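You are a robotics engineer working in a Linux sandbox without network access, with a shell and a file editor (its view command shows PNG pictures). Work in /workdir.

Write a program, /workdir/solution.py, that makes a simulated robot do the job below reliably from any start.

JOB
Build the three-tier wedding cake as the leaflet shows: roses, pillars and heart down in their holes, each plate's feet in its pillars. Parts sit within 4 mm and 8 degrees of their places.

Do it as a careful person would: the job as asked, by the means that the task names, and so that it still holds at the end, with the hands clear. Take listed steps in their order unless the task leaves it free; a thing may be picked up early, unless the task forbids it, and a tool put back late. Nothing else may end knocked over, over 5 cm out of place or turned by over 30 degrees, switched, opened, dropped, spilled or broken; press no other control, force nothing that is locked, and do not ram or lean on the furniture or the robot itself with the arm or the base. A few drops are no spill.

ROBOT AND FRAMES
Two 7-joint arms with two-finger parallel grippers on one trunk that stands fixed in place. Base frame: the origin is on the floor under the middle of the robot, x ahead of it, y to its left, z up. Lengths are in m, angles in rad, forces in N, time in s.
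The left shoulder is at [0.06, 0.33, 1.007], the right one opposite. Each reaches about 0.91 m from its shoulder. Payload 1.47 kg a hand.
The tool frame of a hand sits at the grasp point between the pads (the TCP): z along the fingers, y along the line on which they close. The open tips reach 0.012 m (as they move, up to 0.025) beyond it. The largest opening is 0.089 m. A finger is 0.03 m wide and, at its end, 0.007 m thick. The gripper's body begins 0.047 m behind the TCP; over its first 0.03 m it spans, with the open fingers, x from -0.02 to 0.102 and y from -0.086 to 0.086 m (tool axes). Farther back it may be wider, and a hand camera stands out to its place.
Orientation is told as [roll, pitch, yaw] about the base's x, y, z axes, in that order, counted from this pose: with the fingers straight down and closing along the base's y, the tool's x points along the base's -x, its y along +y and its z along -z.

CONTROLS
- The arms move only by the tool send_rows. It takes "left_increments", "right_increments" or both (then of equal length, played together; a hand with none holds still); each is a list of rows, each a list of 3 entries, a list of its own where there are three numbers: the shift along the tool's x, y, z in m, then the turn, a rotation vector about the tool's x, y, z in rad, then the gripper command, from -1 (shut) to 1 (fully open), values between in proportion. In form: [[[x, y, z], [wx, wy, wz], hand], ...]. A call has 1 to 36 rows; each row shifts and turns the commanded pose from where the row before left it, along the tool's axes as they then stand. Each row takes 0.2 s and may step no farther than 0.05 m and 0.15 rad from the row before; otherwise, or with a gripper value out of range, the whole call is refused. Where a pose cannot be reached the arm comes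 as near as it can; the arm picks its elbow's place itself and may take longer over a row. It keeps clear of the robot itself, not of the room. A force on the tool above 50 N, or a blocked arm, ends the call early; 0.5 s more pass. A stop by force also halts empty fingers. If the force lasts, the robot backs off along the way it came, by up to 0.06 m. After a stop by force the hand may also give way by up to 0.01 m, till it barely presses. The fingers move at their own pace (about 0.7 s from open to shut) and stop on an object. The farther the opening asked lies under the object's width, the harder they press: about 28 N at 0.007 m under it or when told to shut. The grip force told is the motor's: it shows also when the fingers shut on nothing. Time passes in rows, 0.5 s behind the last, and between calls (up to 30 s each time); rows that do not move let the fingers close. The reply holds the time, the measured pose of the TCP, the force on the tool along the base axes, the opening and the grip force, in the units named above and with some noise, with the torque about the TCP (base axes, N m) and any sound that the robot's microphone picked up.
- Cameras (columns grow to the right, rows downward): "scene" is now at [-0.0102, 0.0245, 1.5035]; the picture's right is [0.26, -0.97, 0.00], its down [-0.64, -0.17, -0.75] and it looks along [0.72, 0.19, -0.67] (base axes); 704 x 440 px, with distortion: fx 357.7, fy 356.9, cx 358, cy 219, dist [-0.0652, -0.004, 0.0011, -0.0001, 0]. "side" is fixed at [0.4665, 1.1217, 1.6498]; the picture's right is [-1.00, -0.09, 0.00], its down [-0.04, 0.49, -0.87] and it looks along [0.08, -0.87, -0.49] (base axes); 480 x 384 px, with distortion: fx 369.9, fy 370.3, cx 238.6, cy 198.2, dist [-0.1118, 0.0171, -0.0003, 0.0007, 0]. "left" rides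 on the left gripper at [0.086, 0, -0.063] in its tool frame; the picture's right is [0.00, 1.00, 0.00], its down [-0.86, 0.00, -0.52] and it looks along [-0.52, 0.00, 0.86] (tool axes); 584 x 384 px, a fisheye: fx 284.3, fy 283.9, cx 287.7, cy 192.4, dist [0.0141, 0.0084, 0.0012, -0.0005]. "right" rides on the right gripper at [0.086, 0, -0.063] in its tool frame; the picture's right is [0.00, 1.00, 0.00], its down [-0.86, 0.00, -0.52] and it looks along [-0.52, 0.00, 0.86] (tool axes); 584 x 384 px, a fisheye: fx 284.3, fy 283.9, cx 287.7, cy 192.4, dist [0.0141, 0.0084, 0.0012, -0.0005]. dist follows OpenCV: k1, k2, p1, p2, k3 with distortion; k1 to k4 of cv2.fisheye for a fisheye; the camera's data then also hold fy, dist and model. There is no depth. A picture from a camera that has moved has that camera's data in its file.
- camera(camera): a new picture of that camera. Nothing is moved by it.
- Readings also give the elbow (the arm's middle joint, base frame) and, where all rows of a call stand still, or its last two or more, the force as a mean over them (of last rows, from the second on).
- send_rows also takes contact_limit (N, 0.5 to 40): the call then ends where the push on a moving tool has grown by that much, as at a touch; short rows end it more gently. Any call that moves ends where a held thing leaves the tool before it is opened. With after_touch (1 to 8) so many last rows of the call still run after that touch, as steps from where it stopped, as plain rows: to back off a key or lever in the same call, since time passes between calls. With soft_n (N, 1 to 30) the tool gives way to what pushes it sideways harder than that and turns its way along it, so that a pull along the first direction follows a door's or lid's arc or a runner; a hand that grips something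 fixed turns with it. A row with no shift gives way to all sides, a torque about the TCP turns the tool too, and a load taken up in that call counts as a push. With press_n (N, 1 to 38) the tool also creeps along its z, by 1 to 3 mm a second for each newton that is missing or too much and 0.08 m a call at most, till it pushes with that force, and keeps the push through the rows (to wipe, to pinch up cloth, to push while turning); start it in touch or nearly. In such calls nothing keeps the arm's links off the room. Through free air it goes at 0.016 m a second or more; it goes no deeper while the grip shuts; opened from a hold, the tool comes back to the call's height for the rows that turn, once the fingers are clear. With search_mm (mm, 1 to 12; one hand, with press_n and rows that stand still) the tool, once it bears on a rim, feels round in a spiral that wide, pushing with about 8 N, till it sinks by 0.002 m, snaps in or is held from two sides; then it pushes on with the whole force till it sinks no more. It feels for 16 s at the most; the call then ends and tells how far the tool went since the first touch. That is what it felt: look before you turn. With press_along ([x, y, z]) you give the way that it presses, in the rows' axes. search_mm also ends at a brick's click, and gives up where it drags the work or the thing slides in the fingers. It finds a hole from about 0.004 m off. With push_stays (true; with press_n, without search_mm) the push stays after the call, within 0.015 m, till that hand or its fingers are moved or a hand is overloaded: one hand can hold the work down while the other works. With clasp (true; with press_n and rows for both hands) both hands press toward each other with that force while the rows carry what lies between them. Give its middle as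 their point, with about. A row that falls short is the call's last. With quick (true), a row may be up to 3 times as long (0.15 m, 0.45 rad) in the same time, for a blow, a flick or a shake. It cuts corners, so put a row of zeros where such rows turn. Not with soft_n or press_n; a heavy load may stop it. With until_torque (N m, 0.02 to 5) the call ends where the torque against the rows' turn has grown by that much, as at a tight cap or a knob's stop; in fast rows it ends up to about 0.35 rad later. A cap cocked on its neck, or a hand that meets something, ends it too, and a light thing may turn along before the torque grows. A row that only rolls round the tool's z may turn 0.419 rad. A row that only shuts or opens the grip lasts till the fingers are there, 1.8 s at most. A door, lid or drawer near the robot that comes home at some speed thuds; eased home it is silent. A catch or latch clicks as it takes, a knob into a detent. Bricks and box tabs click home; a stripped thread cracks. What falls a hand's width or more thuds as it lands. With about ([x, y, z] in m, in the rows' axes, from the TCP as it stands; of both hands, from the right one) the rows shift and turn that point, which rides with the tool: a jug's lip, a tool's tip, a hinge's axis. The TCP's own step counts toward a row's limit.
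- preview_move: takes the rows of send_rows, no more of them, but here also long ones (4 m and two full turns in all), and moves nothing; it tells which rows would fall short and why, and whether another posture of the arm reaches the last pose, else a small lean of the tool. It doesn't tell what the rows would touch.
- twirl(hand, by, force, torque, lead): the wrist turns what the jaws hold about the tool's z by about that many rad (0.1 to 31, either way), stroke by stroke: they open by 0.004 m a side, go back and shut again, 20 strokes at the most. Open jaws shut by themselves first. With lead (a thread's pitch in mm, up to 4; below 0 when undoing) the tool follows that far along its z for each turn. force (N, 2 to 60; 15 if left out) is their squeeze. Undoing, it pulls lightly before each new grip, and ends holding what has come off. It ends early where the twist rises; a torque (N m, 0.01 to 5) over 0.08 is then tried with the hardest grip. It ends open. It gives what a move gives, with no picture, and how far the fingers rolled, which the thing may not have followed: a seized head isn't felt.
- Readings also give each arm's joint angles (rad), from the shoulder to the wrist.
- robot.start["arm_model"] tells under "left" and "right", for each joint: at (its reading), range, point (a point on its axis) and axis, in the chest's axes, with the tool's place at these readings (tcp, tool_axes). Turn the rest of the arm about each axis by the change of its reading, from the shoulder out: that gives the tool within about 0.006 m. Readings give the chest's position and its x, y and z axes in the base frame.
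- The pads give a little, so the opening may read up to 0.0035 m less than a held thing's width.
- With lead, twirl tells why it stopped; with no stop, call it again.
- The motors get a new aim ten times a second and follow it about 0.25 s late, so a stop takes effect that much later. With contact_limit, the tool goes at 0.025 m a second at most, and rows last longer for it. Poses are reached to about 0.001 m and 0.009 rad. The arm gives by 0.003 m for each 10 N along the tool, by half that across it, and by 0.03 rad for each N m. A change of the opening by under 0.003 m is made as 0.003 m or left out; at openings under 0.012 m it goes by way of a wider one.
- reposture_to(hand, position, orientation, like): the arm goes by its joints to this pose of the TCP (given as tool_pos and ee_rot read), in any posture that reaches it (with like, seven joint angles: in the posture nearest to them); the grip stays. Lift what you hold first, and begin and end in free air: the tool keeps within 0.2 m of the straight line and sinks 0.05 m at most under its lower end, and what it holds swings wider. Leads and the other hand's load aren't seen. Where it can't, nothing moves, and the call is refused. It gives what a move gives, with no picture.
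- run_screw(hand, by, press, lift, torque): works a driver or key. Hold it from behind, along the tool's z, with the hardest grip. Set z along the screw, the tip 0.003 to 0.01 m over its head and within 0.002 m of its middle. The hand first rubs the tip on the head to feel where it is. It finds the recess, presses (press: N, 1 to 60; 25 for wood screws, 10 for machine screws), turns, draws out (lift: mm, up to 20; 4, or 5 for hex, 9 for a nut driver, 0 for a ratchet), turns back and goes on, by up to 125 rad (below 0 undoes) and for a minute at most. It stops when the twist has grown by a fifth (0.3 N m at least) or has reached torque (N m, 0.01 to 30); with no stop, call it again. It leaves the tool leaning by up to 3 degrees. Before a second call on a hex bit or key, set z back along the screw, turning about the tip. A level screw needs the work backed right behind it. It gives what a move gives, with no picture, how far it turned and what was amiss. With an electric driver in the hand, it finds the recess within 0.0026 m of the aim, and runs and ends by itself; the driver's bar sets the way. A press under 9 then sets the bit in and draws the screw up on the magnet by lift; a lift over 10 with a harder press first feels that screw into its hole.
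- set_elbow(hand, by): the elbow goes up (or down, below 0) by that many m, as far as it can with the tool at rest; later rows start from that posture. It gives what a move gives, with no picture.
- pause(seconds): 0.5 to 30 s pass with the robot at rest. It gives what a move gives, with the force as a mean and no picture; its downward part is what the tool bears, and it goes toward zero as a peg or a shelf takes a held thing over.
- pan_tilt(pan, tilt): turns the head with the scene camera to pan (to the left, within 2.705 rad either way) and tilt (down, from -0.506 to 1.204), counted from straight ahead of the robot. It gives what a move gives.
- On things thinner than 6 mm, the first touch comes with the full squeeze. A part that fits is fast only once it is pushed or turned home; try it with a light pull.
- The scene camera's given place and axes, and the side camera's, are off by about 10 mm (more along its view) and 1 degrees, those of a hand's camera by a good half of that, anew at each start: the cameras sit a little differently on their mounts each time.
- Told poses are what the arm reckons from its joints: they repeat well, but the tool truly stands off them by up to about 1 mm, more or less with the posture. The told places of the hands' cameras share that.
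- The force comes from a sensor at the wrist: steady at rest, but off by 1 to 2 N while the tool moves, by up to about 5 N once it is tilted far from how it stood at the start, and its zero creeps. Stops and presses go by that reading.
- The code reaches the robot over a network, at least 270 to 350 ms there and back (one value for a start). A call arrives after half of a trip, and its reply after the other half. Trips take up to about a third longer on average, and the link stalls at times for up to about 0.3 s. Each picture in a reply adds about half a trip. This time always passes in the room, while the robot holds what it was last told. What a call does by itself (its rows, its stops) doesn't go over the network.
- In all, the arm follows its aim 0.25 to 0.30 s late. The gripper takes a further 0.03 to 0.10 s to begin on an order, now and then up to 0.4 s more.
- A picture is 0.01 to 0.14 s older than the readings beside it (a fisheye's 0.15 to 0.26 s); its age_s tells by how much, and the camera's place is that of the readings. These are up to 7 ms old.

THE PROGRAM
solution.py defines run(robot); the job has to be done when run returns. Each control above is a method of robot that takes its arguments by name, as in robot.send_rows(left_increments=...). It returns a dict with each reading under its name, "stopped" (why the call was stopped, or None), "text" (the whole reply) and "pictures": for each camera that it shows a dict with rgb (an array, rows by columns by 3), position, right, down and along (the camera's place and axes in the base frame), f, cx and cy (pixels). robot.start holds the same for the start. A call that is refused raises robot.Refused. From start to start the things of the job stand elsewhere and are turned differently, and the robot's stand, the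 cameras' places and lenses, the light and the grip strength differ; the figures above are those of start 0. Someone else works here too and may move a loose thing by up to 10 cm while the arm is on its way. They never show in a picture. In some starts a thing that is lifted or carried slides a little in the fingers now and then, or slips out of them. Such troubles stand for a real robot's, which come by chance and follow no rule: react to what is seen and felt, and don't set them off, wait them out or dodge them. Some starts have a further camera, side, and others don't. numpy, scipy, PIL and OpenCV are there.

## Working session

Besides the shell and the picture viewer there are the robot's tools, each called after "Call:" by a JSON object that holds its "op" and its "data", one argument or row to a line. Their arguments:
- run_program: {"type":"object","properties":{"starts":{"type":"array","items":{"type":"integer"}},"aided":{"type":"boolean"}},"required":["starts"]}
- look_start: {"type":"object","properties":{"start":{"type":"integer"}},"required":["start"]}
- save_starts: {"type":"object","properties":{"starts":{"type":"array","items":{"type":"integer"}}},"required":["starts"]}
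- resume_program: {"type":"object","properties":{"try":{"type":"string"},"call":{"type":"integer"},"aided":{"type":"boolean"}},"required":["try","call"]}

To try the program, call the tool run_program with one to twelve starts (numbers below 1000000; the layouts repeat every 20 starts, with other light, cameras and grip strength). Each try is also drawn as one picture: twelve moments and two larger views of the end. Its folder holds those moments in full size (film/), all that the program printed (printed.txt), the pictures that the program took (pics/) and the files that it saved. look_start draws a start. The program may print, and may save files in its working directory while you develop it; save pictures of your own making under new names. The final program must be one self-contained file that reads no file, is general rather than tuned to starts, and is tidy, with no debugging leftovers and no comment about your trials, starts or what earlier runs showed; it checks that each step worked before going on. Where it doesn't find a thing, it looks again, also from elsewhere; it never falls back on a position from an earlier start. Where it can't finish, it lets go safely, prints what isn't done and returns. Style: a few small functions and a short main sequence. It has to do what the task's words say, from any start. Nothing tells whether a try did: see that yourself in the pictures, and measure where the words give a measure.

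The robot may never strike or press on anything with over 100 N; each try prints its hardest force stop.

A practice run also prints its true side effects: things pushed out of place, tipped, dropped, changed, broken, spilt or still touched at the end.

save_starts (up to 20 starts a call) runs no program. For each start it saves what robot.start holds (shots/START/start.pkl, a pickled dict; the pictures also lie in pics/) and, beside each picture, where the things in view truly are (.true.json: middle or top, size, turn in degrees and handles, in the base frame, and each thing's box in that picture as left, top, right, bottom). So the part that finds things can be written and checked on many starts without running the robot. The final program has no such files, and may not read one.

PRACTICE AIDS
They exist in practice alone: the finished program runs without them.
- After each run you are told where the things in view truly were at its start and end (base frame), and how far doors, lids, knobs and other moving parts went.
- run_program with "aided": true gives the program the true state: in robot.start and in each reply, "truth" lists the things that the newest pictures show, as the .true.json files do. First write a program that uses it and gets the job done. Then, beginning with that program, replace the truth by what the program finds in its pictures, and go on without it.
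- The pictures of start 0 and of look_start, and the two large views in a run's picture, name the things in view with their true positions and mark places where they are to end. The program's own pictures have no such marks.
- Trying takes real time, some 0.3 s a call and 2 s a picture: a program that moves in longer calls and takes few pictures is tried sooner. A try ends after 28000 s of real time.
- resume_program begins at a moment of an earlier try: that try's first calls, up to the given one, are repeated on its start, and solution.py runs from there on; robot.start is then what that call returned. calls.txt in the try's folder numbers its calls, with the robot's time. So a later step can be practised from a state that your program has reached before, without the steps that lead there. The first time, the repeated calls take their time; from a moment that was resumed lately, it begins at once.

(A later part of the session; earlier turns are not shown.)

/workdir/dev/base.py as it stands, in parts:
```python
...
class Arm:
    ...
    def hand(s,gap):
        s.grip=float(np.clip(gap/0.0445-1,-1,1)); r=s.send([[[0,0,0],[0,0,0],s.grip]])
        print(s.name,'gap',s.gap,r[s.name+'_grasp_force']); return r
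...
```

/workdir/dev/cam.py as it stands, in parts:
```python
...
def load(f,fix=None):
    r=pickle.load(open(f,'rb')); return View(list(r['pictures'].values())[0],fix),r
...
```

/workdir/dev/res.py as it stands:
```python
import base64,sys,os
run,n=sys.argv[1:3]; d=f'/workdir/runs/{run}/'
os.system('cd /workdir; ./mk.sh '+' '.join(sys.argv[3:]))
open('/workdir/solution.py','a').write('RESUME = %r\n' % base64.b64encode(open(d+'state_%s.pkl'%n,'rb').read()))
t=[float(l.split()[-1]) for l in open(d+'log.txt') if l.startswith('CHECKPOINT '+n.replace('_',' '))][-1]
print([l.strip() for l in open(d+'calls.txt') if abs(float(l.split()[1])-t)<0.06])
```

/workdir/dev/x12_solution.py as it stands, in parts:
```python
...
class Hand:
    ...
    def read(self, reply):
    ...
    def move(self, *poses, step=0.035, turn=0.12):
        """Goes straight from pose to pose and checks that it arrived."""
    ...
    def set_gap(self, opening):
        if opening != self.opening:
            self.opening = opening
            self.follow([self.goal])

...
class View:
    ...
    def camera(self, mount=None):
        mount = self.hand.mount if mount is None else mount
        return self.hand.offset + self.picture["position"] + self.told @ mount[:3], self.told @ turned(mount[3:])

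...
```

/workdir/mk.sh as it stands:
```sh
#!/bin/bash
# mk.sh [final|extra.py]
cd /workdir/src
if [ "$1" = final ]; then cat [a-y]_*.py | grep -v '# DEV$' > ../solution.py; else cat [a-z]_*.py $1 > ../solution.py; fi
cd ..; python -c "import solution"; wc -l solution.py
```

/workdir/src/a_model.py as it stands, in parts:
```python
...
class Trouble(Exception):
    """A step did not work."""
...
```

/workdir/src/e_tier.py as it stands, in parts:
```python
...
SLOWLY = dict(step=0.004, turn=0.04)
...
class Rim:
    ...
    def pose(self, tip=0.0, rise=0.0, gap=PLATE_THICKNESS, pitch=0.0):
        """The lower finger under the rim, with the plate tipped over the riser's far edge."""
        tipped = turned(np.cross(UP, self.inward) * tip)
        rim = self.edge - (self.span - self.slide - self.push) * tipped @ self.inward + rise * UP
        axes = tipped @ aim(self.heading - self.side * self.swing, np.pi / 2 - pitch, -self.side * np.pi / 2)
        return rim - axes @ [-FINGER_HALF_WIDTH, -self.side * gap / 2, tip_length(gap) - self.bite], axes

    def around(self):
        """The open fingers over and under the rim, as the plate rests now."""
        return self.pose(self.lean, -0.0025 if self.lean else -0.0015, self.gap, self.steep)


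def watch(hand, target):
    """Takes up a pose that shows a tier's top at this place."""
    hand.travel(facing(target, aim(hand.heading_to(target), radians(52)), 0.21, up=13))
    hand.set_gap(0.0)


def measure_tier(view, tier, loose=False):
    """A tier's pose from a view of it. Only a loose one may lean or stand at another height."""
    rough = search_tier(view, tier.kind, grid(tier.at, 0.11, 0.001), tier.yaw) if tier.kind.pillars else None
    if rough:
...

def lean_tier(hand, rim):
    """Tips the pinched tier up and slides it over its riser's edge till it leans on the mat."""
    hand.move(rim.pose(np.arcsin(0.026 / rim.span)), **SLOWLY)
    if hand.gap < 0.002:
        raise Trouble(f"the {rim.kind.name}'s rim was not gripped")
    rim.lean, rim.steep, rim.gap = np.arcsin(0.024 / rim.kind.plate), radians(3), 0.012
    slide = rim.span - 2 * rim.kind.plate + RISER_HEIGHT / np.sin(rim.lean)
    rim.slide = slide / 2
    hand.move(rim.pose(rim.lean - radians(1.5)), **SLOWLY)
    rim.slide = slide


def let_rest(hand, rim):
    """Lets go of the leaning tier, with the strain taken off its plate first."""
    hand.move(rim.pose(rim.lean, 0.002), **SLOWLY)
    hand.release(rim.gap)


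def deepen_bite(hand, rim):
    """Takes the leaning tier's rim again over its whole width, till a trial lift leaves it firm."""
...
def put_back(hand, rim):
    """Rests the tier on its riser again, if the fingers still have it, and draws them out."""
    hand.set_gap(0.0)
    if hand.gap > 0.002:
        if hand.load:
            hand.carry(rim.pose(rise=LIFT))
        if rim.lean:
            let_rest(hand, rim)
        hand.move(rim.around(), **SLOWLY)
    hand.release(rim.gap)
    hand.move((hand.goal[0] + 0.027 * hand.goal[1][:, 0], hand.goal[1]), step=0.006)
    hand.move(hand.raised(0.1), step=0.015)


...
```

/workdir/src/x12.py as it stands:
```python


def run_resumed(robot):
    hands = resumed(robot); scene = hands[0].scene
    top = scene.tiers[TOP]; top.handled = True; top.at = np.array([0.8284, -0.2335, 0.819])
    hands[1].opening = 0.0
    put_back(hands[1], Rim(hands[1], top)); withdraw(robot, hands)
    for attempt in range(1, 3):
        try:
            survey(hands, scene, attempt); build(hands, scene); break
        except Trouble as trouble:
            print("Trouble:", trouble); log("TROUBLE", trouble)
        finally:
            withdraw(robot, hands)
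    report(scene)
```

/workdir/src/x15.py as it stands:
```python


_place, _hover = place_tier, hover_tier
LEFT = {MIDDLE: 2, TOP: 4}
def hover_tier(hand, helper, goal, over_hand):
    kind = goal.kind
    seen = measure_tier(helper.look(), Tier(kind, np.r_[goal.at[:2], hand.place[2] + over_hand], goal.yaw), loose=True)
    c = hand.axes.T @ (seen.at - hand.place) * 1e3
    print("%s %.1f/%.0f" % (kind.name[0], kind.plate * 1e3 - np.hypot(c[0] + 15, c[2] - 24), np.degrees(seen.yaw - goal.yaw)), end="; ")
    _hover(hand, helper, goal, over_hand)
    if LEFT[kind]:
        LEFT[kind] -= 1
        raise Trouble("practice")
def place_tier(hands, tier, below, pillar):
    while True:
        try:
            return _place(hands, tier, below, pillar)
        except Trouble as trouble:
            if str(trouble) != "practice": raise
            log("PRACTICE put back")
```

Call:
{"op": "resume_program", "data": {
  "try": "037_start88883",
  "call": 395,
  "aided": true
}}

```text
start 88883: the program ran to its end; ended at 710 s after 11 calls; force stops 0; side effects: none; picture: runs/054_start88883/film.png
truly, at the start (base frame, m): bottom cake tier middle [0.776, 0.03, 0.779], turned -92.0 degrees; pink sugar rose middle [0.614, -0.37, 0.762], turned -92.0 degrees; pink sugar rose middle [0.615, -0.31, 0.762], turned -92.0 degrees; pink sugar rose middle [0.617, -0.25, 0.762], turned -92.0 degrees; pink sugar rose middle [0.619, -0.19, 0.762], turned -92.0 degrees; large red sugar rose middle [0.621, -0.13, 0.765], turned -92.0 degrees; long pillar middle [0.686, 0.208, 0.783], turned -92.0 degrees; long pillar middle [0.688, 0.27, 0.783], turned -92.0 degrees; long pillar middle [0.69, 0.332, 0.783], turned -92.0 degrees; long pillar middle [0.692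, 0.394, 0.783], turned -92.0 degrees; middle cake tier middle [0.829, 0.294, 0.79], turned -92.0 degrees; small yellow sugar rose middle [0.684, -0.372, 0.76], turned -92.0 degrees; small yellow sugar rose middle [0.685, -0.312, 0.76], turned -92.0 degrees; small yellow sugar rose middle [0.687, -0.252, 0.76], turned -92.0 degrees; small yellow sugar rose middle [0.689, -0.192, 0.76], turned -92.0 degrees; short pillar middle [0.621, 0.21, 0.773], turned -92.0 degrees
truly, at the end (base frame, m): bottom cake tier middle [0.776, 0.03, 0.779], turned -92.0 degrees; pink sugar rose middle [0.698, 0.033, 0.822], turned -57.0 degrees; pink sugar rose middle [0.774, -0.048, 0.822], turned -72.0 degrees; pink sugar rose middle [0.779, 0.11, 0.822], turned -69.0 degrees; pink sugar rose middle [0.856, 0.028, 0.822], turned -82.0 degrees; large red sugar rose middle [0.776, 0.03, 0.825], turned -85.0 degrees; long pillar middle [0.812, -0.008, 0.843], turned -104.0 degrees; long pillar middle [0.814, 0.066, 0.843], turned -98.0 degrees; long pillar middle [0.739, -0.006, 0.843], turned -123.0 degrees; long pillar middle [0.741, 0.068, 0.843], turned -124.0 degrees; middle cake tier middle [0.776, 0.03, 0.913], turned -92.0 degrees; small yellow sugar rose middle [0.725, 0.032, 0.945], turned -59.0 degrees; small yellow sugar rose middle [0.775, -0.022, 0.945], turned -70.0 degrees; small yellow sugar rose middle [0.778, 0.082, 0.945], turned -70.0 degrees; small yellow sugar rose middle [0.828, 0.029, 0.945], turned -91.0 degrees; short pillar middle [0.801, 0.003, 0.958], turned -84.0 degrees
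None
stopped in row 3 (right hand): the held thing left the tool; the commanded pose is now the measured one
stopped in row 1 (right hand): the held thing left the tool; the commanded pose is now the measured one
```

```bash
cd /workdir && ls runs/054_start88883 runs/054_start88883/pics; python - <<'E'
import json,glob,cv2,numpy as np
fs=sorted(glob.glob('/workdir/runs/054_start88883/pics/*right*.png')); print(fs)
cv2.imwrite('/workdir/dev/m.png',np.hstack([cv2.resize(cv2.imread(f)[100:384,130:450],None,fx=1.3,fy=1.3) for f in fs[-4:]]))
f=glob.glob('/workdir/shots/*/pics/*right*.true.json')[0]; d=json.load(open(f)); print(str(d)[:500])
E
```

```text
runs/054_start88883:
calls.txt
film
film.png
pics
printed.txt
solution.py

runs/054_start88883/pics:
447_right.json
447_right.png
450_right.json
450_right.png
454_right.json
454_right.png
457_right.json
457_right.png
['/workdir/runs/054_start88883/pics/447_right.png', '/workdir/runs/054_start88883/pics/450_right.png', '/workdir/runs/054_start88883/pics/454_right.png', '/workdir/runs/054_start88883/pics/457_right.png']
{'time_s': 0.0, 'things': [{'name': 'bottom cake tier', 'centre': [0.776, 0.03, 0.779], 'size': [0.24, 0.24, 0.083], 'yaw': -92.0, 'tilt': 0, 'foot_top_z': [0.738, 0.821], 'box': [345, 232, 462, 336]}, {'name': 'pink sugar rose', 'centre': [0.614, -0.37, 0.762], 'size': [0.032, 0.032, 0.041], 'yaw': -92.0, 'tilt': 0, 'foot_top_z': [0.741, 0.782], 'box': [187, 220, 204, 240]}, {'name': 'pink sugar rose', 'centre': [0.615, -0.31, 0.762], 'size': [0.032, 0.032, 0.041], 'yaw': -92.0, 'tilt': 0, 'foo
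```

View /workdir/dev/m.png

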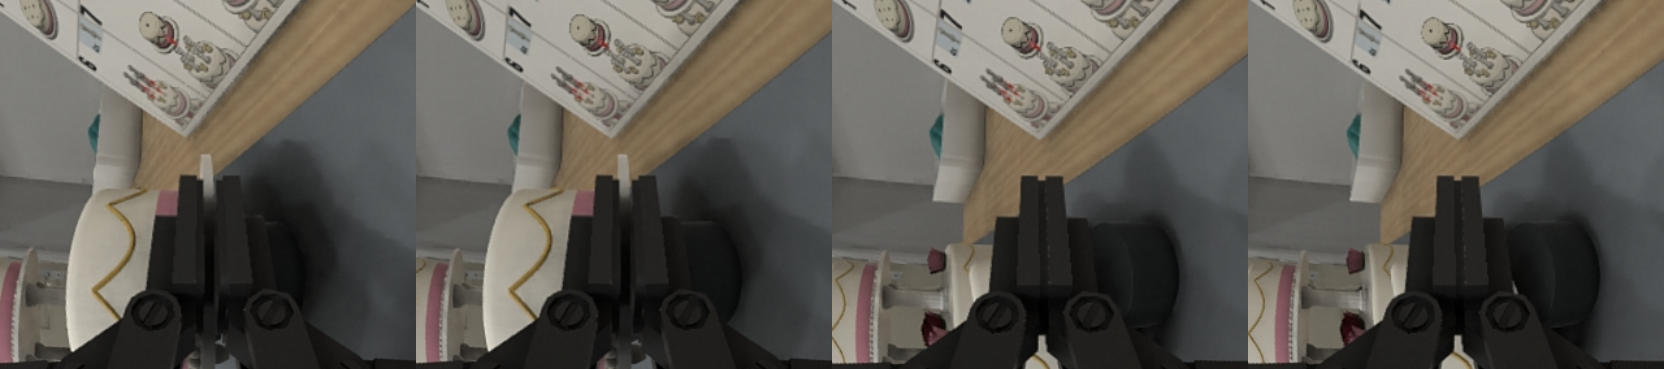

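```bash
cd /workdir && cat > solution.py <<'E'
import numpy as np
from scipy.spatial.transform import Rotation as R
def state(robot, tag):
    r = robot.camera(camera="right"); q = robot.pause(seconds=0.5)
    axes = R.from_euler("xyz", q["right_ee_rot"]).as_matrix() @ np.diag([-1., 1, -1])
    T = r["truth"]; T = T["things"] if isinstance(T, dict) else T
    for t in T:
        if "top" in t["name"]:
            c = axes.T @ (np.array(t["centre"]) - q["right_tool_pos"]) * 1e3
            print(tag, c.round(1), "bite", round(65 - np.hypot(c[0] + 15, c[2] - 24), 1), "gap", q["right_finger_gap"], q["right_grasp_force"], t["tilt"], t["yaw"], q["right_force"])
    return axes
def run(robot):
    axes = state(robot, "tipped")
    for i in range(7):
        r = robot.send_rows(right_increments=[[(axes.T @ [0, 0, 0.004]).tolist(), [0, 0, 0], -1]])
        axes = state(robot, i)
E
```

```text
(no output)
```

Call:
{"op": "resume_program", "data": {
  "try": "037_start88883",
  "call": 395,
  "aided": true
}}

```text
start 88883: the program ran to its end; ended at 721 s after 23 calls; force stops 0; side effects: none; picture: runs/055_start88883/film.png
truly, at the start (base frame, m): bottom cake tier middle [0.776, 0.03, 0.779], turned -92.0 degrees; pink sugar rose middle [0.614, -0.37, 0.762], turned -92.0 degrees; pink sugar rose middle [0.615, -0.31, 0.762], turned -92.0 degrees; pink sugar rose middle [0.617, -0.25, 0.762], turned -92.0 degrees; pink sugar rose middle [0.619, -0.19, 0.762], turned -92.0 degrees; large red sugar rose middle [0.621, -0.13, 0.765], turned -92.0 degrees; long pillar middle [0.686, 0.208, 0.783], turned -92.0 degrees; long pillar middle [0.688, 0.27, 0.783], turned -92.0 degrees; long pillar middle [0.69, 0.332, 0.783], turned -92.0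 degrees; long pillar middle [0.692, 0.394, 0.783], turned -92.0 degrees; middle cake tier middle [0.829, 0.294, 0.79], turned -92.0 degrees; small yellow sugar rose middle [0.684, -0.372, 0.76], turned -92.0 degrees; small yellow sugar rose middle [0.685, -0.312, 0.76], turned -92.0 degrees; small yellow sugar rose middle [0.687, -0.252, 0.76], turned -92.0 degrees; small yellow sugar rose middle [0.689, -0.192, 0.76], turned -92.0 degrees; short pillar middle [0.621, 0.21, 0.773], turned -92.0 degrees
truly, at the end (base frame, m): bottom cake tier middle [0.776, 0.03, 0.779], turned -92.0 degrees; pink sugar rose middle [0.698, 0.033, 0.822], turned -57.0 degrees; pink sugar rose middle [0.774, -0.048, 0.822], turned -72.0 degrees; pink sugar rose middle [0.779, 0.11, 0.822], turned -69.0 degrees; pink sugar rose middle [0.856, 0.028, 0.822], turned -82.0 degrees; large red sugar rose middle [0.776, 0.03, 0.825], turned -85.0 degrees; long pillar middle [0.812, -0.008, 0.843], turned -104.0 degrees; long pillar middle [0.814, 0.066, 0.843], turned -98.0 degrees; long pillar middle [0.739, -0.006, 0.843], turned -123.0 degrees; long pillar middle [0.741, 0.068, 0.843], turned -124.0 degrees; middle cake tier middle [0.776, 0.03, 0.913], turned -92.0 degrees; small yellow sugar rose middle [0.725, 0.032, 0.945], turned -59.0 degrees; small yellow sugar rose middle [0.775, -0.022, 0.945], turned -70.0 degrees; small yellow sugar rose middle [0.778, 0.082, 0.945], turned -70.0 degrees; small yellow sugar rose middle [0.828, 0.029, 0.945], turned -91.0 degrees; short pillar middle [0.801, 0.003, 0.958], turned -84.0 degrees
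```

```bash
cd /workdir && python - <<'E'
import json,glob
f=glob.glob('/workdir/shots/*/pics/*scene*.true.json')[0]; d=json.load(open(f)); print(sorted({t['name'] for t in d['things']}))
E
cat runs/055_start88883/printed.txt | head
```

```text
['bottom cake tier', 'large red sugar rose', 'long pillar', 'middle cake tier', 'pink sugar rose', 'short pillar', 'small yellow sugar rose']
```

```bash
cd /workdir && python - <<'E'
import json,glob,cv2,numpy as np
fs=sorted(glob.glob('/workdir/runs/055_start88883/pics/*right*.png')); print(len(fs))
t=[cv2.resize(cv2.imread(f)[190:384,160:360],None,fx=2,fy=2,interpolation=cv2.INTER_CUBIC) for f in fs[-8:]]
cv2.imwrite('/workdir/dev/m.png',np.vstack([np.hstack(t[:4]),np.hstack(t[4:])]))
E
```

```text
8
```

View /workdir/dev/m.png

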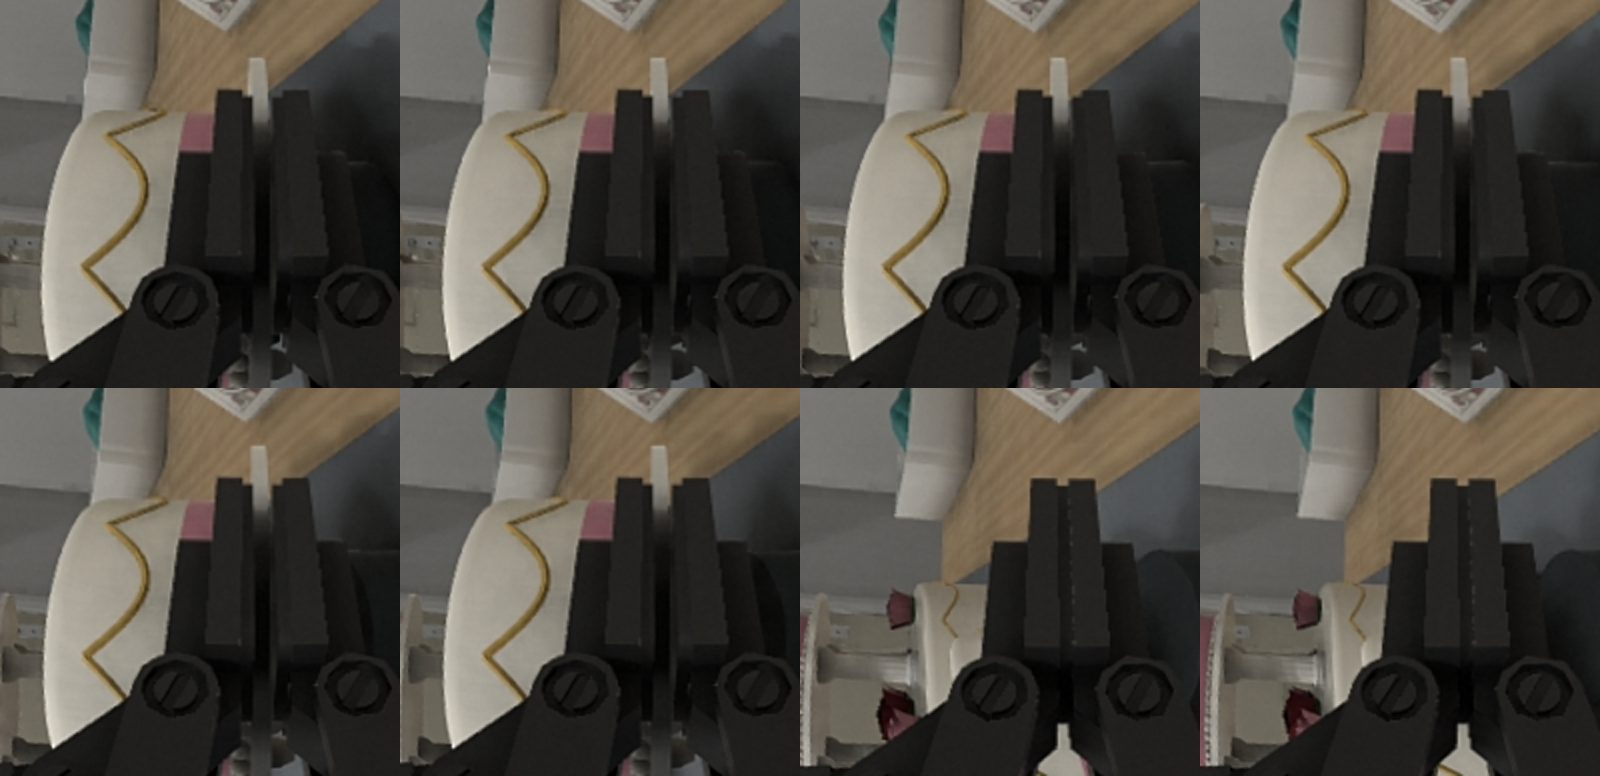

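```bash
cd /workdir && python dev/res.py 038_start88883 short_pillar x12.py
```

```text
1356 solution.py
['397 687.2 s send_rows']
```

Call:
{"op": "resume_program", "data": {
  "try": "037_start88883",
  "call": 396
}}

```text
start 88883: the program ran to its end; ended at 874 s after 100 calls; force stops 0; side effects: none; picture: runs/056_start88883/film.png
truly, at the start (base frame, m): bottom cake tier middle [0.776, 0.03, 0.779], turned -92.0 degrees; pink sugar rose middle [0.614, -0.37, 0.762], turned -92.0 degrees; pink sugar rose middle [0.615, -0.31, 0.762], turned -92.0 degrees; pink sugar rose middle [0.617, -0.25, 0.762], turned -92.0 degrees; pink sugar rose middle [0.619, -0.19, 0.762], turned -92.0 degrees; large red sugar rose middle [0.621, -0.13, 0.765], turned -92.0 degrees; long pillar middle [0.686, 0.208, 0.783], turned -92.0 degrees; long pillar middle [0.688, 0.27, 0.783], turned -92.0 degrees; long pillar middle [0.69, 0.332, 0.783], turned -92.0 degrees; long pillar middle [0.692, 0.394, 0.783], turned -92.0 degrees; middle cake tier middle [0.829, 0.294, 0.79], turned -92.0 degrees; small yellow sugar rose middle [0.684, -0.372, 0.76], turned -92.0 degrees; small yellow sugar rose middle [0.685, -0.312, 0.76], turned -92.0 degrees; small yellow sugar rose middle [0.687, -0.252, 0.76], turned -92.0 degrees; small yellow sugar rose middle [0.689, -0.192, 0.76], turned -92.0 degrees; short pillar middle [0.621, 0.21, 0.773], turned -92.0 degrees
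truly, at the end (base frame, m): bottom cake tier middle [0.776, 0.03, 0.779], turned -92.0 degrees; pink sugar rose middle [0.698, 0.033, 0.822], turned -57.0 degrees; pink sugar rose middle [0.774, -0.048, 0.822], turned -72.0 degrees; pink sugar rose middle [0.779, 0.11, 0.822], turned -69.0 degrees; pink sugar rose middle [0.856, 0.028, 0.822], turned -82.0 degrees; long pillar middle [0.812, -0.008, 0.843], turned -104.0 degrees; long pillar middle [0.739, -0.006, 0.843], turned -123.0 degrees; long pillar middle [0.741, 0.068, 0.843], turned -124.0 degrees; middle cake tier middle [0.776, 0.03, 0.913], turned -92.0 degrees; small yellow sugar rose middle [0.725, 0.032, 0.945], turned -59.0 degrees; small yellow sugar rose middle [0.775, -0.022, 0.945], turned -70.0 degrees; small yellow sugar rose middle [0.778, 0.082, 0.945], turned -70.0 degrees; short pillar middle [0.803, 0.054, 0.958], turned -113.0 degrees; short pillar middle [0.75, 0.004, 0.958], turned -139.0 degrees; short pillar middle [0.752, 0.055, 0.958], turned -103.0 degrees; top cake tier middle [0.776, 0.028, 1.015], turned -92.0 degrees
The cake is built.
```

```bash
cd /workdir && cat dev/slide.py; python dev/slide.py 052 053 032 2>&1 | cut -c1-220 | tail -20
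```

```text
import sys,glob,re; sys.path.insert(0,'/workdir/dev')
from off import *
from solution import *
ims=[];lab=[]
for d in sorted(sum([glob.glob('/workdir/runs/%s_start*'%r) for r in sys.argv[1:]],[])):
    run=d.split('/')[-1]; out=[]
    for k,t in enumerate(open(d+'/log.txt').read().split('=== ')[1:]):
        if not t.startswith('peg'): continue
        ns=[int(x) for x in re.findall(r'picture (\d+)',t)]
        if len(ns)<4: continue
        a,b=[load(run,n) for n in ns[1:3]]
        kind={k.name.split()[0]:k for k in (RED,PINK,YELLOW,LONG,SHORT,HEART)}[t.split()[1]]
        pos=[]
        for v in (a,b):
            place,axes=v.tool; seat=place-kind.grip*UP+PEG_AHEAD*level(bearing(axes[:,2])); h=level(bearing(axes[:,2]))
            pts=grid(seat+mark_height(kind)*UP,(0.03,kind.radius*0.6),0.0002,np.c_[h,np.cross(UP,h),UP])
            if kind.colour=='white':
                pts=grid(seat+mark_height(kind)*UP,0.025,0.0002); val,p=peak(socket_score(v,kind,pts),pts); pos.append((p-seat)@h)
            else:
                m=likeness(v.colours(pts),'gold' if kind.colour=='gold' else 'petal')>0.5
                pos.append(((pts[m]-seat)@h).mean() if m.any() else np.nan)
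        s=(pos[1]-pos[0])*1e3; out.append('%s%.1f'%(kind.name[0],s) if abs(s)>0.7 or s!=s else '.')
        if abs(s)>1.2:
            for v in (a,b): ims.append(v.picture['rgb'][150:330,210:370]); lab.append(run[-2:]+':%d'%k)
    print(run,' '.join(out))
if ims: mont(ims[:30],10,labels=lab)
032_start60 . . . . p1.8 . . l-3.8 . . y1.5 . . . . . s0.8 h1.0
032_start63 . . r0.9 . p1.6 . . . . . y1.8 . y0.9 . . . . .
032_start64 . . . p0.8 p2.5 . . . . . . . y1.3 s0.9 s1.0 . . .
032_start65 . . . . p0.8 . . . . . y0.9 . . . . s0.8 . .
032_start66 . . . . . . . . . . y1.0 . . . . . . .
032_start67 . . r0.9 p0.9 p1.7 . . l-0.8 . . y1.8 . . . s-1.0 . . h0.7
032_start68 . . . . p1.7 . . l1.0 . . . . . . . . . h1.0
032_start69 . p0.9 . . p2.0 . . . l0.9 . y0.9 . . . . . . h0.8
052_start70 . p1.1 r1.2 . p1.7 . . l-1.7 . . y1.5 . . . . . . .
052_start71 . . r0.8 . . . . . . . y0.9 . . s1.2 s0.8 . . h1.0
052_start72 . . . . p1.2 . . . . . . . . . . s1.1 . h0.7
052_start73 p1.1 . r0.9 . p2.8 . . . . . y0.7 . . . . . . .
053_start70 . . r0.7 p-1.0 p1.7 l-0.7 . . . . y2.2 . . . . . . h-1.1
053_start72 p0.9 . r0.8 . p0.9 . . l0.7 . . y0.7 . . . . . . .
053_start74 p1.0 . . . p1.3 . . . . . y1.2 . . . . . . .
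053_start75 p1.0 p0.9 r1.1 . p1.7 . . l0.8 l-0.8 . . . y0.8 . . s1.1 . .
```

```bash
cd /workdir && ls runs | tail -3 && ./mk.sh final && md5sum solution.py && grep -c "DEV" solution.py; awk 'length>120' solution.py | wc -l
```

```text
054_start88883
055_start88883
056_start88883
1262 solution.py
9a19cffd59d3c4efccddc3e933d6c71c  solution.py
0
0
```

```bash
cd /workdir && for s in 74 75; do n=$(grep -n "TROUBLE.*out of reach" runs/053_start$s/log.txt | head -1 | cut -d: -f1); sed -n "$((n-4)),${n}p" runs/053_start$s/log.txt | cut -c1-210; echo; done; sed -n 462,486p runs/053_start74/log.txt | grep -v picture | sed -e 's/ q \[[^]]*\]//' | cut -c1-150
```

```text
left rows 8 at [0.8543 0.345  0.7912] err [-0.3119 -0.1498  0.5209] q [-0.52  1.5   0.73  0.75  0.82  0.91 -0.61] F [-0.4 -2.  -0.9] gap 0.004 t 509.5 G 26.3 
left rows 1 at [0.8543 0.3452 0.7911] err [-0.1559  0.1251  0.1604] q [-0.52  1.5   0.73  0.76  0.82  0.9  -0.62] F [-0.2 -1.6  0.4] gap 0.012 t 510.8 G 0.0 
left rows 2 at [0.8547 0.3442 0.7896] err [ 0.0674  0.2741 -0.2286] q [-0.51  1.47  0.7   0.78  0.8   0.88 -0.59] F [-0.5 -1.4  0.8] gap 0.012 t 512.0 G 0.1 
left rows 5 at [0.8688 0.3544 0.7923] err [-8.234  -4.0304 -2.1326] q [-0.38  1.64  0.69  0.39  0.72  1.   -0.44] F [-0.4 -1.9  0. ] gap 0.012 t 514.6 G 0.0 
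TROUBLE the left arm did not arrive (out of reach)

garland 0.0024 0.6356
measured top tier [0.7752 0.0202 1.0499] [ 0.     0.    -0.893] 1 0.0
tier error [-0.147   0.4086 -0.0001]
right rows 7 at [ 0.8209 -0.0471  0.9956] err [-27.2596  40.2848   1.18  ] q [-0.09  1.49  1.09  0.43  0.53  1.12 -0.12] F [-0.7  1.7 -0.6] gap 0.014 t 1195.1 G 0.0 
TROUBLE the right arm did not arrive (out of reach)

left rows 2 at [0.719  0.3115 0.9567] err [-0.5348 -0.0233 -0.1219] F [-0.6  0.5 -0.5] gap 0.016 t 583.8 G 0.1 
left reposture [0.7847 0.3412 0.9573] err [0.1749 0.1022 0.4781] dq 0.09 gap 0.016 t 586.2 
left reposture [0.8495 0.3708 0.9567] err [-0.0153  0.1277 -0.1219] dq 0.0 gap 0.016 t 587.8 
left rows 2 at [0.8502 0.371  0.8996] err [0.6847 0.3277 0.818 ] F [-0.4 -0.9  0.3] gap 0.016 t 589.0 G 0.1 
left rows 7 at [0.8492 0.3703 0.7986] err [-0.3153 -0.3723 -0.182 ] F [-0.6 -1.3 -0.3] gap 0.016 t 591.4 G 0.0 
left rows 9 at [0.8329 0.3491 0.7923] err [-0.3456 -0.9378 -0.2757] F [-0.8 -1.2 -0.2] gap 0.016 t 594.1 G 0.1 
left rows 1 at [0.8333 0.3486 0.7947] err [ 0.2272 -0.9689  2.2621] F [ 0.5 -2.   2.5] gap 0.0044 t 596.0 G 26.2 
left rows 14 at [0.841  0.4045 0.7951] err [ 0.9808 -0.2563 -0.4977] F [-0.7 -1.2 -1.2] gap 0.004 t 600.5 G 26.5 
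left rows 6 at [0.8402 0.3829 0.7962] err [-0.1307 -0.7031 -0.2727] F [-0.5 -2.3 -0.6] gap 0.004 t 603.4 G 25.8 
left rows 5 at [0.8404 0.3638 0.7958] err [-0.23    0.5278  0.0785] F [-0.9 -1.  -2.2] gap 0.004 t 606.1 G 26.4 
left rows 1 at [0.8405 0.3636 0.7955] err [-0.015   0.0639 -0.2608] F [-0.8 -0.9 -0.5] gap 0.012 t 608.6 G 0.0 
left rows 15 at [0.8511 0.3461 0.7898] err [-0.2658  0.7923 -0.0964] F [-0.4 -1.4  0.2] gap 0.012 t 613.0 G 0.0 
left rows 1 at [0.8512 0.3461 0.789 ] err [-0.0362 -0.4232  0.2536] F [-0.3 -2.8  1.7] gap 0.004 t 615.1 G 26.2 
left rows 4 at [0.8508 0.3496 0.7966] err [-0.3959  0.3428 -0.9488] F [-0.9 -1.2 -2.4] gap 0.004 t 616.9 G 26.6 
left rows 5 at [0.8517 0.3506 0.8158] err [ 0.5204  0.2337 -0.2757] F [-0.7 -1.9 -2.5] gap 0.0075 t 618.9 G 27.6 
left rows 8 at [0.8516 0.3469 0.7925] err [0.3638 0.3768 1.7536] F [-0.3 -0.8 -0.6] gap 0.004 t 621.9 G 26.2 
left rows 1 at [0.8514 0.3465 0.791 ] err [-0.0181 -0.2116 -0.6232] F [-0.1 -0.9  0.7] gap 0.012 t 623.2 G 0.1 
left rows 2 at [0.8504 0.3449 0.7893] err [-0.9658 -0.4077 -0.5964] F [-0.2 -1.3  0.3] gap 0.012 t 624.5 G 0.0 
left rows 5 at [0.8714 0.361  0.7944] err [-0.156  -0.7954  0.0045] F [-0.5 -1.7  0.1] gap 0.012 t 626.4 G 0.1 
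left rows 7 at [0.8718 0.3612 0.8938] err [ 0.322  -0.1977 -0.5977] F [-0.5 -0.8  0.2] gap 0.012 t 628.7 G 0.0 
TROUBLE the middle tier is not held firmly
```

```bash
cd /workdir && for r in 052_start72 053_start72 053_start74; do n=$(grep -n "=== tier top" runs/$r/log.txt | head -1 | cut -d: -f1); sed -n "$n,+38p" runs/$r/log.txt | grep "^right rows" | sed -e 's/ at \[[^]]*\]//; s/ F \[[^]]*\]//; s/ err \[[^]]*\]//' | cut -c7-100 | sed -n '5,13p'; echo; done
```

```text
rows 7 q [-0.45  1.23  0.72  1.24  0.75  0.13 -0.12] gap 0.0267 t 863.2 G 0.1 
rows 10 q [-0.48  1.22  0.79  1.34  0.78  0.04 -0.17] gap 0.0267 t 866.1 G 0.1 
rows 1 q [-0.48  1.21  0.8   1.34  0.78  0.03 -0.17] gap 0.0083 t 868.1 G 23.6 
rows 12 q [-0.84  1.82  1.49  1.49  0.36 -0.17 -0.81] gap 0.004 t 871.5 G 22.0 
rows 4 q [-0.8   1.79  1.48  1.49  0.35 -0.21 -0.81] gap 0.004 t 873.2 G 21.7 
rows 4 q [-0.76  1.77  1.47  1.47  0.35 -0.24 -0.8 ] gap 0.004 t 874.9 G 22.3 
rows 1 q [-0.76  1.77  1.46  1.47  0.35 -0.24 -0.8 ] gap 0.0119 t 876.2 G 0.0 
rows 11 q [-0.67  1.49  1.16  1.35  0.5   0.09 -0.61] gap 0.0119 t 880.7 G 0.2 
rows 1 q [-0.7   1.56  1.23  1.34  0.48  0.12 -0.66] gap 0.004 t 882.9 G 22.5 

rows 7 q [-0.45  1.23  0.72  1.25  0.74  0.12 -0.11] gap 0.0267 t 870.9 G 0.0 
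rows 10 q [-0.47  1.21  0.78  1.34  0.77  0.04 -0.15] gap 0.0267 t 874.6 G 0.0 
rows 1 q [-0.48  1.22  0.8   1.34  0.77  0.03 -0.16] gap 0.0083 t 876.7 G 24.0 
rows 12 q [-0.85  1.82  1.49  1.49  0.35 -0.16 -0.8 ] gap 0.004 t 880.9 G 21.8 
rows 4 q [-0.8   1.79  1.48  1.49  0.34 -0.21 -0.8 ] gap 0.0043 t 882.6 G 22.2 
rows 4 q [-0.77  1.78  1.47  1.48  0.34 -0.24 -0.79] gap 0.004 t 884.4 G 22.1 
rows 1 q [-0.77  1.78  1.47  1.48  0.34 -0.24 -0.79] gap 0.0119 t 885.7 G 0.0 
rows 12 q [-0.68  1.5   1.18  1.36  0.48  0.08 -0.6 ] gap 0.0119 t 889.6 G 0.3 
rows 1 q [-0.71  1.55  1.23  1.35  0.47  0.11 -0.65] gap 0.004 t 891.3 G 22.2 

rows 7 q [-0.45  1.23  0.72  1.26  0.74  0.11 -0.1 ] gap 0.0268 t 1014.6 G 0.1 
rows 9 q [-0.48  1.22  0.79  1.35  0.76  0.03 -0.15] gap 0.0268 t 1017.3 G 0.1 
rows 1 q [-0.48  1.22  0.81  1.34  0.77  0.02 -0.16] gap 0.0085 t 1019.3 G 27.5 
rows 12 q [-0.83  1.82  1.48  1.49  0.33 -0.17 -0.78] gap 0.004 t 1022.6 G 25.9 
rows 4 q [-0.8   1.79  1.48  1.5   0.32 -0.21 -0.78] gap 0.004 t 1024.3 G 25.9 
rows 4 q [-0.76  1.78  1.47  1.48  0.32 -0.25 -0.78] gap 0.004 t 1026.0 G 25.8 
rows 1 q [-0.76  1.78  1.47  1.48  0.32 -0.25 -0.78] gap 0.012 t 1027.3 G 0.0 
rows 12 q [-0.67  1.49  1.17  1.36  0.48  0.07 -0.58] gap 0.012 t 1031.3 G 0.1 
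rows 1 q [-0.71  1.56  1.24  1.36  0.46  0.09 -0.65] gap 0.004 t 1033.5 G 25.9 
```

```bash
cd /workdir && python - <<'E'
p='src/e_tier.py'; s=open(p).read()
old=s[s.index('def lean_tier(hand, rim):'):s.index('    rim.lean, rim.steep, rim.gap =')]
new='''def tip_tier(hand, rim):
    """Tips the pinched tier up on its riser's far edge."""
    hand.move(rim.pose(np.arcsin(0.026 / rim.span)), **SLOWLY)
    if hand.gap < 0.002:
        raise Trouble(f"the {rim.kind.name}'s rim was not gripped")


def lean_tier(hand, rim):
    """Slides the tipped tier over its riser's edge till it leans on the mat."""
'''
s=s.replace(old,new)
s=s.replace('''    hand.set_gap(0.0)
    lean_tier(hand, rim)
    deepen_bite(hand, rim)
''','''    hand.set_gap(0.0)
    tip_tier(hand, rim)
    if kind is MIDDLE or rim.bite < rim.BITE:  # the first pinch is too small for the weight
        lean_tier(hand, rim)
        deepen_bite(hand, rim)
''')
s=s.replace('''        if rim.lean:
            let_rest(hand, rim)
        hand.move(rim.around(), **SLOWLY)
''','''        if not rim.lean:
            tip_tier(hand, rim)
            lean_tier(hand, rim)
        let_rest(hand, rim)
        hand.move(rim.around(), **SLOWLY)
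''')
open(p,'w').write(s)
E
sed -i 's/LEFT = {MIDDLE: 2, TOP: 4}/LEFT = {MIDDLE: 1, TOP: 1}/' src/x15.py && ./mk.sh x15.py && sed -n '/^def tip_tier/,/^def bringing/p' solution.py | grep -v "# DEV"
```

```text
1369 solution.py
def tip_tier(hand, rim):
    """Tips the pinched tier up on its riser's far edge."""
    hand.move(rim.pose(np.arcsin(0.026 / rim.span)), **SLOWLY)
    if hand.gap < 0.002:
        raise Trouble(f"the {rim.kind.name}'s rim was not gripped")


def lean_tier(hand, rim):
    """Slides the tipped tier over its riser's edge till it leans on the mat."""
    rim.lean, rim.steep, rim.gap = np.arcsin(0.024 / rim.kind.plate), radians(3), 0.012
    slide = rim.span - 2 * rim.kind.plate + RISER_HEIGHT / np.sin(rim.lean)
    rim.slide = slide / 2
    hand.move(rim.pose(rim.lean - radians(1.5)), **SLOWLY)
    rim.slide = slide


def let_rest(hand, rim):
    """Lets go of the leaning tier, with the strain taken off its plate first."""
    hand.move(rim.pose(rim.lean, 0.002), **SLOWLY)
    hand.release(rim.gap)


def deepen_bite(hand, rim):
    """Takes the leaning tier's rim again over its whole width, till a trial lift leaves it firm."""
    for push in 0.095 * rim.kind.plate + np.array([0.0, 0.003, 0.006]):
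        let_rest(hand, rim)
        poses, grips = [], [(rim.push, rim.swing, rim.bite), (push, radians(12), rim.BITE)]
        for rim.push, rim.swing, rim.bite in np.linspace(*grips, 4):
            poses.append(rim.around())
        hand.move(*poses, step=0.002, turn=0.025)
        hand.opening = 0.0
        hand.move(rim.pose(rim.lean))
        if not -0.00035 < hand.gap - PLATE_THICKNESS < 0.0007:
            raise Trouble(f"the {rim.kind.name}'s rim does not lie flat between the fingers")
        hand.move(rim.pose(rim.lean / 2, 0.02), **SLOWLY)
        if hand.gap < 0.0044:
            return


def lift_tier(hand, tier, rim):
    """Pinches the rim and lifts the tier level. Returns where it is likely to be then."""
    kind, tier.handled = tier.kind, True
    hand.set_gap(0.0)
    tip_tier(hand, rim)
    if kind is MIDDLE or rim.bite < rim.BITE:  # the first pinch is too small for the weight
        lean_tier(hand, rim)
        deepen_bite(hand, rim)
    hand.move(rim.pose(rise=LIFT), **SLOWLY)
    if not 0.002 < hand.gap < 0.0052:
        raise Trouble(f"the {kind.name} is not held firmly")
    plate = tier.at + (rim.slide + rim.push + 0.008) * rim.inward + (LIFT - kind.height) * UP
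    outline = box_points((-kind.plate, kind.plate), (-kind.plate, kind.plate), (-FOOT_LENGTH, 0.0))
    outline = plate + outline[norm(outline[:, :2], axis=1) < kind.plate + 0.005]
    hand.load, hand.load_points = tier, (outline - hand.place) @ hand.axes
    return Tier(kind, plate + kind.height * UP, tier.yaw + hand.side * radians(6))


def put_back(hand, rim):
    """Rests the tier on its riser again, if the fingers still have it, and draws them out."""
    hand.set_gap(0.0)
    if hand.gap > 0.002:
        if hand.load:
            hand.carry(rim.pose(rise=LIFT))
        if not rim.lean:
            tip_tier(hand, rim)
            lean_tier(hand, rim)
        let_rest(hand, rim)
        hand.move(rim.around(), **SLOWLY)
    hand.release(rim.gap)
    hand.move((hand.goal[0] + 0.027 * hand.goal[1][:, 0], hand.goal[1]), step=0.006)
    hand.move(hand.raised(0.1), step=0.015)


def bringing(hand, tier, goal, rise):
```

Call:
{"op": "run_program", "data": {
  "starts": [76,77,78,79]
}}

```text
start 76: the program ran to its end; ended at 1064 s after 621 calls; force stops 0; side effects: none; picture: runs/057_start76/film.png
truly, at the start (base frame, m): bottom cake tier middle [0.786, 0.043, 0.779], turned -89.0 degrees; pink sugar rose middle [0.639, -0.364, 0.762], turned -89.0 degrees; pink sugar rose middle [0.639, -0.304, 0.762], turned -89.0 degrees; pink sugar rose middle [0.638, -0.244, 0.762], turned -89.0 degrees; pink sugar rose middle [0.638, -0.184, 0.762], turned -89.0 degrees; large red sugar rose middle [0.637, -0.124, 0.765], turned -89.0 degrees; long pillar middle [0.689, 0.217, 0.783], turned -89.0 degrees; long pillar middle [0.689, 0.279, 0.783], turned -89.0 degrees; long pillar middle [0.688, 0.341, 0.783], turned -89.0 degrees; long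 pillar middle [0.688, 0.403, 0.783], turned -89.0 degrees; middle cake tier middle [0.829, 0.308, 0.79], turned -89.0 degrees; small yellow sugar rose middle [0.709, -0.363, 0.76], turned -89.0 degrees; small yellow sugar rose middle [0.709, -0.303, 0.76], turned -89.0 degrees; small yellow sugar rose middle [0.708, -0.243, 0.76], turned -89.0 degrees; small yellow sugar rose middle [0.708, -0.183, 0.76], turned -89.0 degrees; short pillar middle [0.624, 0.216, 0.773], turned -89.0 degrees
truly, at the end (base frame, m): bottom cake tier middle [0.786, 0.043, 0.779], turned -89.0 degrees; pink sugar rose middle [0.707, 0.042, 0.822], turned -56.0 degrees; pink sugar rose middle [0.787, -0.036, 0.822], turned -70.0 degrees; pink sugar rose middle [0.785, 0.122, 0.822], turned -69.0 degrees; pink sugar rose middle [0.865, 0.043, 0.822], turned -79.0 degrees; large red sugar rose middle [0.785, 0.043, 0.825], turned -82.0 degrees; long pillar middle [0.823, 0.007, 0.843], turned -115.0 degrees; long pillar middle [0.822, 0.08, 0.843], turned -120.0 degrees; long pillar middle [0.75, 0.005, 0.843], turned -116.0 degrees; long pillar middle [0.749, 0.079, 0.843], turned -117.0 degrees; middle cake tier middle [0.786, 0.043, 0.913], turned -89.0 degrees; small yellow sugar rose middle [0.733, 0.043, 0.945], turned -58.0 degrees; small yellow sugar rose middle [0.787, -0.008, 0.945], turned -68.0 degrees; small yellow sugar rose middle [0.784, 0.096, 0.945], turned -67.0 degrees; short pillar middle [0.812, 0.018, 0.958], turned -66.0 degrees; short pillar middle [0.811, 0.069, 0.958], turned -95.0 degrees
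m 11.4/2; Trouble: the middle tier is not held firmly
m 11.2/2; t 9.6/0; t 12.3/7; The cake is built.

start 77: the program ran to its end; ended at 890 s after 534 calls; force stops 0; side effects: none; picture: runs/057_start77/film.png
truly, at the start (base frame, m): bottom cake tier middle [0.785, 0.027, 0.779], turned -91.0 degrees; pink sugar rose middle [0.628, -0.375, 0.762], turned -91.0 degrees; pink sugar rose middle [0.629, -0.315, 0.762], turned -91.0 degrees; pink sugar rose middle [0.63, -0.255, 0.762], turned -91.0 degrees; pink sugar rose middle [0.631, -0.195, 0.762], turned -91.0 degrees; large red sugar rose middle [0.632, -0.135, 0.765], turned -91.0 degrees; long pillar middle [0.693, 0.204, 0.783], turned -91.0 degrees; long pillar middle [0.695, 0.266, 0.783], turned -91.0 degrees; long pillar middle [0.696, 0.328, 0.783], turned -91.0 degrees; long pillar middle [0.697, 0.39, 0.783], turned -91.0 degrees; middle cake tier middle [0.835, 0.291, 0.79], turned -91.0 degrees; small yellow sugar rose middle [0.698, -0.376, 0.76], turned -91.0 degrees; small yellow sugar rose middle [0.699, -0.316, 0.76], turned -91.0 degrees; small yellow sugar rose middle [0.7, -0.256, 0.76], turned -91.0 degrees; small yellow sugar rose middle [0.701, -0.196, 0.76], turned -91.0 degrees; short pillar middle [0.628, 0.205, 0.773], turned -91.0 degrees
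truly, at the end (base frame, m): bottom cake tier middle [0.785, 0.027, 0.779], turned -91.0 degrees; pink sugar rose middle [0.706, 0.029, 0.822], turned -57.0 degrees; pink sugar rose middle [0.784, -0.052, 0.822], turned -71.0 degrees; pink sugar rose middle [0.787, 0.107, 0.822], turned -68.0 degrees; pink sugar rose middle [0.865, 0.026, 0.822], turned -86.0 degrees; large red sugar rose middle [0.785, 0.028, 0.825], turned -83.0 degrees; long pillar middle [0.822, -0.01, 0.843], turned -116.0 degrees; long pillar middle [0.823, 0.063, 0.843], turned -111.0 degrees; long pillar middle [0.748, -0.009, 0.843], turned -128.0 degrees; long pillar middle [0.75, 0.065, 0.843], turned -117.0 degrees; middle cake tier middle [0.786, 0.026, 0.913], turned -91.0 degrees; small yellow sugar rose middle [0.733, 0.027, 0.945], turned -50.0 degrees; small yellow sugar rose middle [0.786, -0.026, 0.945], turned -70.0 degrees; small yellow sugar rose middle [0.787, 0.078, 0.945], turned -70.0 degrees; short pillar middle [0.812, 0.0, 0.958], turned -78.0 degrees; short pillar middle [0.812, 0.051, 0.958], turned -97.0 degrees
m 11.9/1; m 11.8/-3; t 9.6/-0; t 12.0/4; The cake is built.

start 78: the program ran to its end; ended at 907 s after 538 calls; force stops 0; side effects: none; picture: runs/057_start78/film.png
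truly, at the start (base frame, m): bottom cake tier middle [0.777, 0.035, 0.779], turned -90.0 degrees; pink sugar rose middle [0.627, -0.37, 0.762], turned -90.0 degrees; pink sugar rose middle [0.627, -0.31, 0.762], turned -90.0 degrees; pink sugar rose middle [0.627, -0.25, 0.762], turned -90.0 degrees; pink sugar rose middle [0.627, -0.19, 0.762], turned -90.0 degrees; large red sugar rose middle [0.627, -0.13, 0.765], turned -90.0 degrees; long pillar middle [0.682, 0.21, 0.783], turned -90.0 degrees; long pillar middle [0.682, 0.272, 0.783], turned -90.0 degrees; long pillar middle [0.682, 0.334, 0.783], turned -90.0 degrees; long pillar middle [0.682, 0.396, 0.783], turned -90.0 degrees; middle cake tier middle [0.822, 0.3, 0.79], turned -90.0 degrees; small yellow sugar rose middle [0.697, -0.37, 0.76], turned -90.0 degrees; small yellow sugar rose middle [0.697, -0.31, 0.76], turned -90.0 degrees; small yellow sugar rose middle [0.697, -0.25, 0.76], turned -90.0 degrees; small yellow sugar rose middle [0.697, -0.19, 0.76], turned -90.0 degrees; short pillar middle [0.617, 0.21, 0.773], turned -90.0 degrees
truly, at the end (base frame, m): bottom cake tier middle [0.777, 0.035, 0.779], turned -90.0 degrees; pink sugar rose middle [0.698, 0.035, 0.822], turned -56.0 degrees; pink sugar rose middle [0.778, -0.044, 0.822], turned -70.0 degrees; pink sugar rose middle [0.778, 0.114, 0.822], turned -66.0 degrees; pink sugar rose middle [0.856, 0.035, 0.822], turned -85.0 degrees; large red sugar rose middle [0.777, 0.035, 0.825], turned -81.0 degrees; long pillar middle [0.814, -0.002, 0.843], turned -115.0 degrees; long pillar middle [0.814, 0.072, 0.843], turned -110.0 degrees; long pillar middle [0.741, -0.002, 0.843], turned -116.0 degrees; long pillar middle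 [0.74, 0.071, 0.843], turned -117.0 degrees; middle cake tier middle [0.777, 0.035, 0.913], turned -90.0 degrees; small yellow sugar rose middle [0.725, 0.035, 0.945], turned -57.0 degrees; small yellow sugar rose middle [0.777, -0.017, 0.945], turned -68.0 degrees; small yellow sugar rose middle [0.777, 0.087, 0.945], turned -68.0 degrees; small yellow sugar rose middle [0.829, 0.034, 0.945], turned -113.0 degrees; short pillar middle [0.802, 0.009, 0.958], turned -74.0 degrees
m 12.7/-1; m 12.2/-3; t 10.2/6; t 13.3/7; The cake is built.

start 79: the program ran to its end; ended at 938 s after 546 calls; force stops 0; side effects: none; picture: runs/057_start79/film.png
truly, at the start (base frame, m): bottom cake tier middle [0.774, 0.04, 0.779], turned -90.0 degrees; pink sugar rose middle [0.622, -0.364, 0.762], turned -90.0 degrees; pink sugar rose middle [0.622, -0.304, 0.762], turned -90.0 degrees; pink sugar rose middle [0.622, -0.244, 0.762], turned -90.0 degrees; pink sugar rose middle [0.623, -0.184, 0.762], turned -90.0 degrees; large red sugar rose middle [0.623, -0.124, 0.765], turned -90.0 degrees; long pillar middle [0.68, 0.215, 0.783], turned -90.0 degrees; long pillar middle [0.681, 0.277, 0.783], turned -90.0 degrees; long pillar middle [0.681, 0.339, 0.783], turned -90.0 degrees; long pillar middle [0.682, 0.401, 0.783], turned -90.0 degrees; middle cake tier middle [0.821, 0.304, 0.79], turned -90.0 degrees; small yellow sugar rose middle [0.692, -0.365, 0.76], turned -90.0 degrees; small yellow sugar rose middle [0.692, -0.305, 0.76], turned -90.0 degrees; small yellow sugar rose middle [0.692, -0.245, 0.76], turned -90.0 degrees; small yellow sugar rose middle [0.693, -0.185, 0.76], turned -90.0 degrees; short pillar middle [0.615, 0.216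, 0.773], turned -90.0 degrees
truly, at the end (base frame, m): bottom cake tier middle [0.774, 0.04, 0.779], turned -90.0 degrees; pink sugar rose middle [0.695, 0.041, 0.822], turned -56.0 degrees; pink sugar rose middle [0.774, -0.039, 0.822], turned -71.0 degrees; pink sugar rose middle [0.775, 0.119, 0.822], turned -67.0 degrees; pink sugar rose middle [0.854, 0.039, 0.822], turned -80.0 degrees; large red sugar rose middle [0.774, 0.04, 0.825], turned -83.0 degrees; long pillar middle [0.811, 0.003, 0.843], turned -115.0 degrees; long pillar middle [0.811, 0.076, 0.843], turned -112.0 degrees; long pillar middle [0.738, 0.003, 0.843], turned -117.0 degrees; long pillar middle [0.738, 0.077, 0.843], turned -118.0 degrees; middle cake tier middle [0.775, 0.039, 0.913], turned -90.0 degrees; small yellow sugar rose middle [0.723, 0.04, 0.945], turned -58.0 degrees; small yellow sugar rose middle [0.775, -0.013, 0.945], turned -68.0 degrees; small yellow sugar rose middle [0.775, 0.091, 0.945], turned -69.0 degrees; short pillar middle [0.801, 0.013, 0.958], turned -75.0 degrees; short pillar middle [0.801, 0.064, 0.958], turned -104.0 degrees
m 12.9/4; m 12.1/8; t 9.3/1; t 12.6/6; The cake is built.
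```

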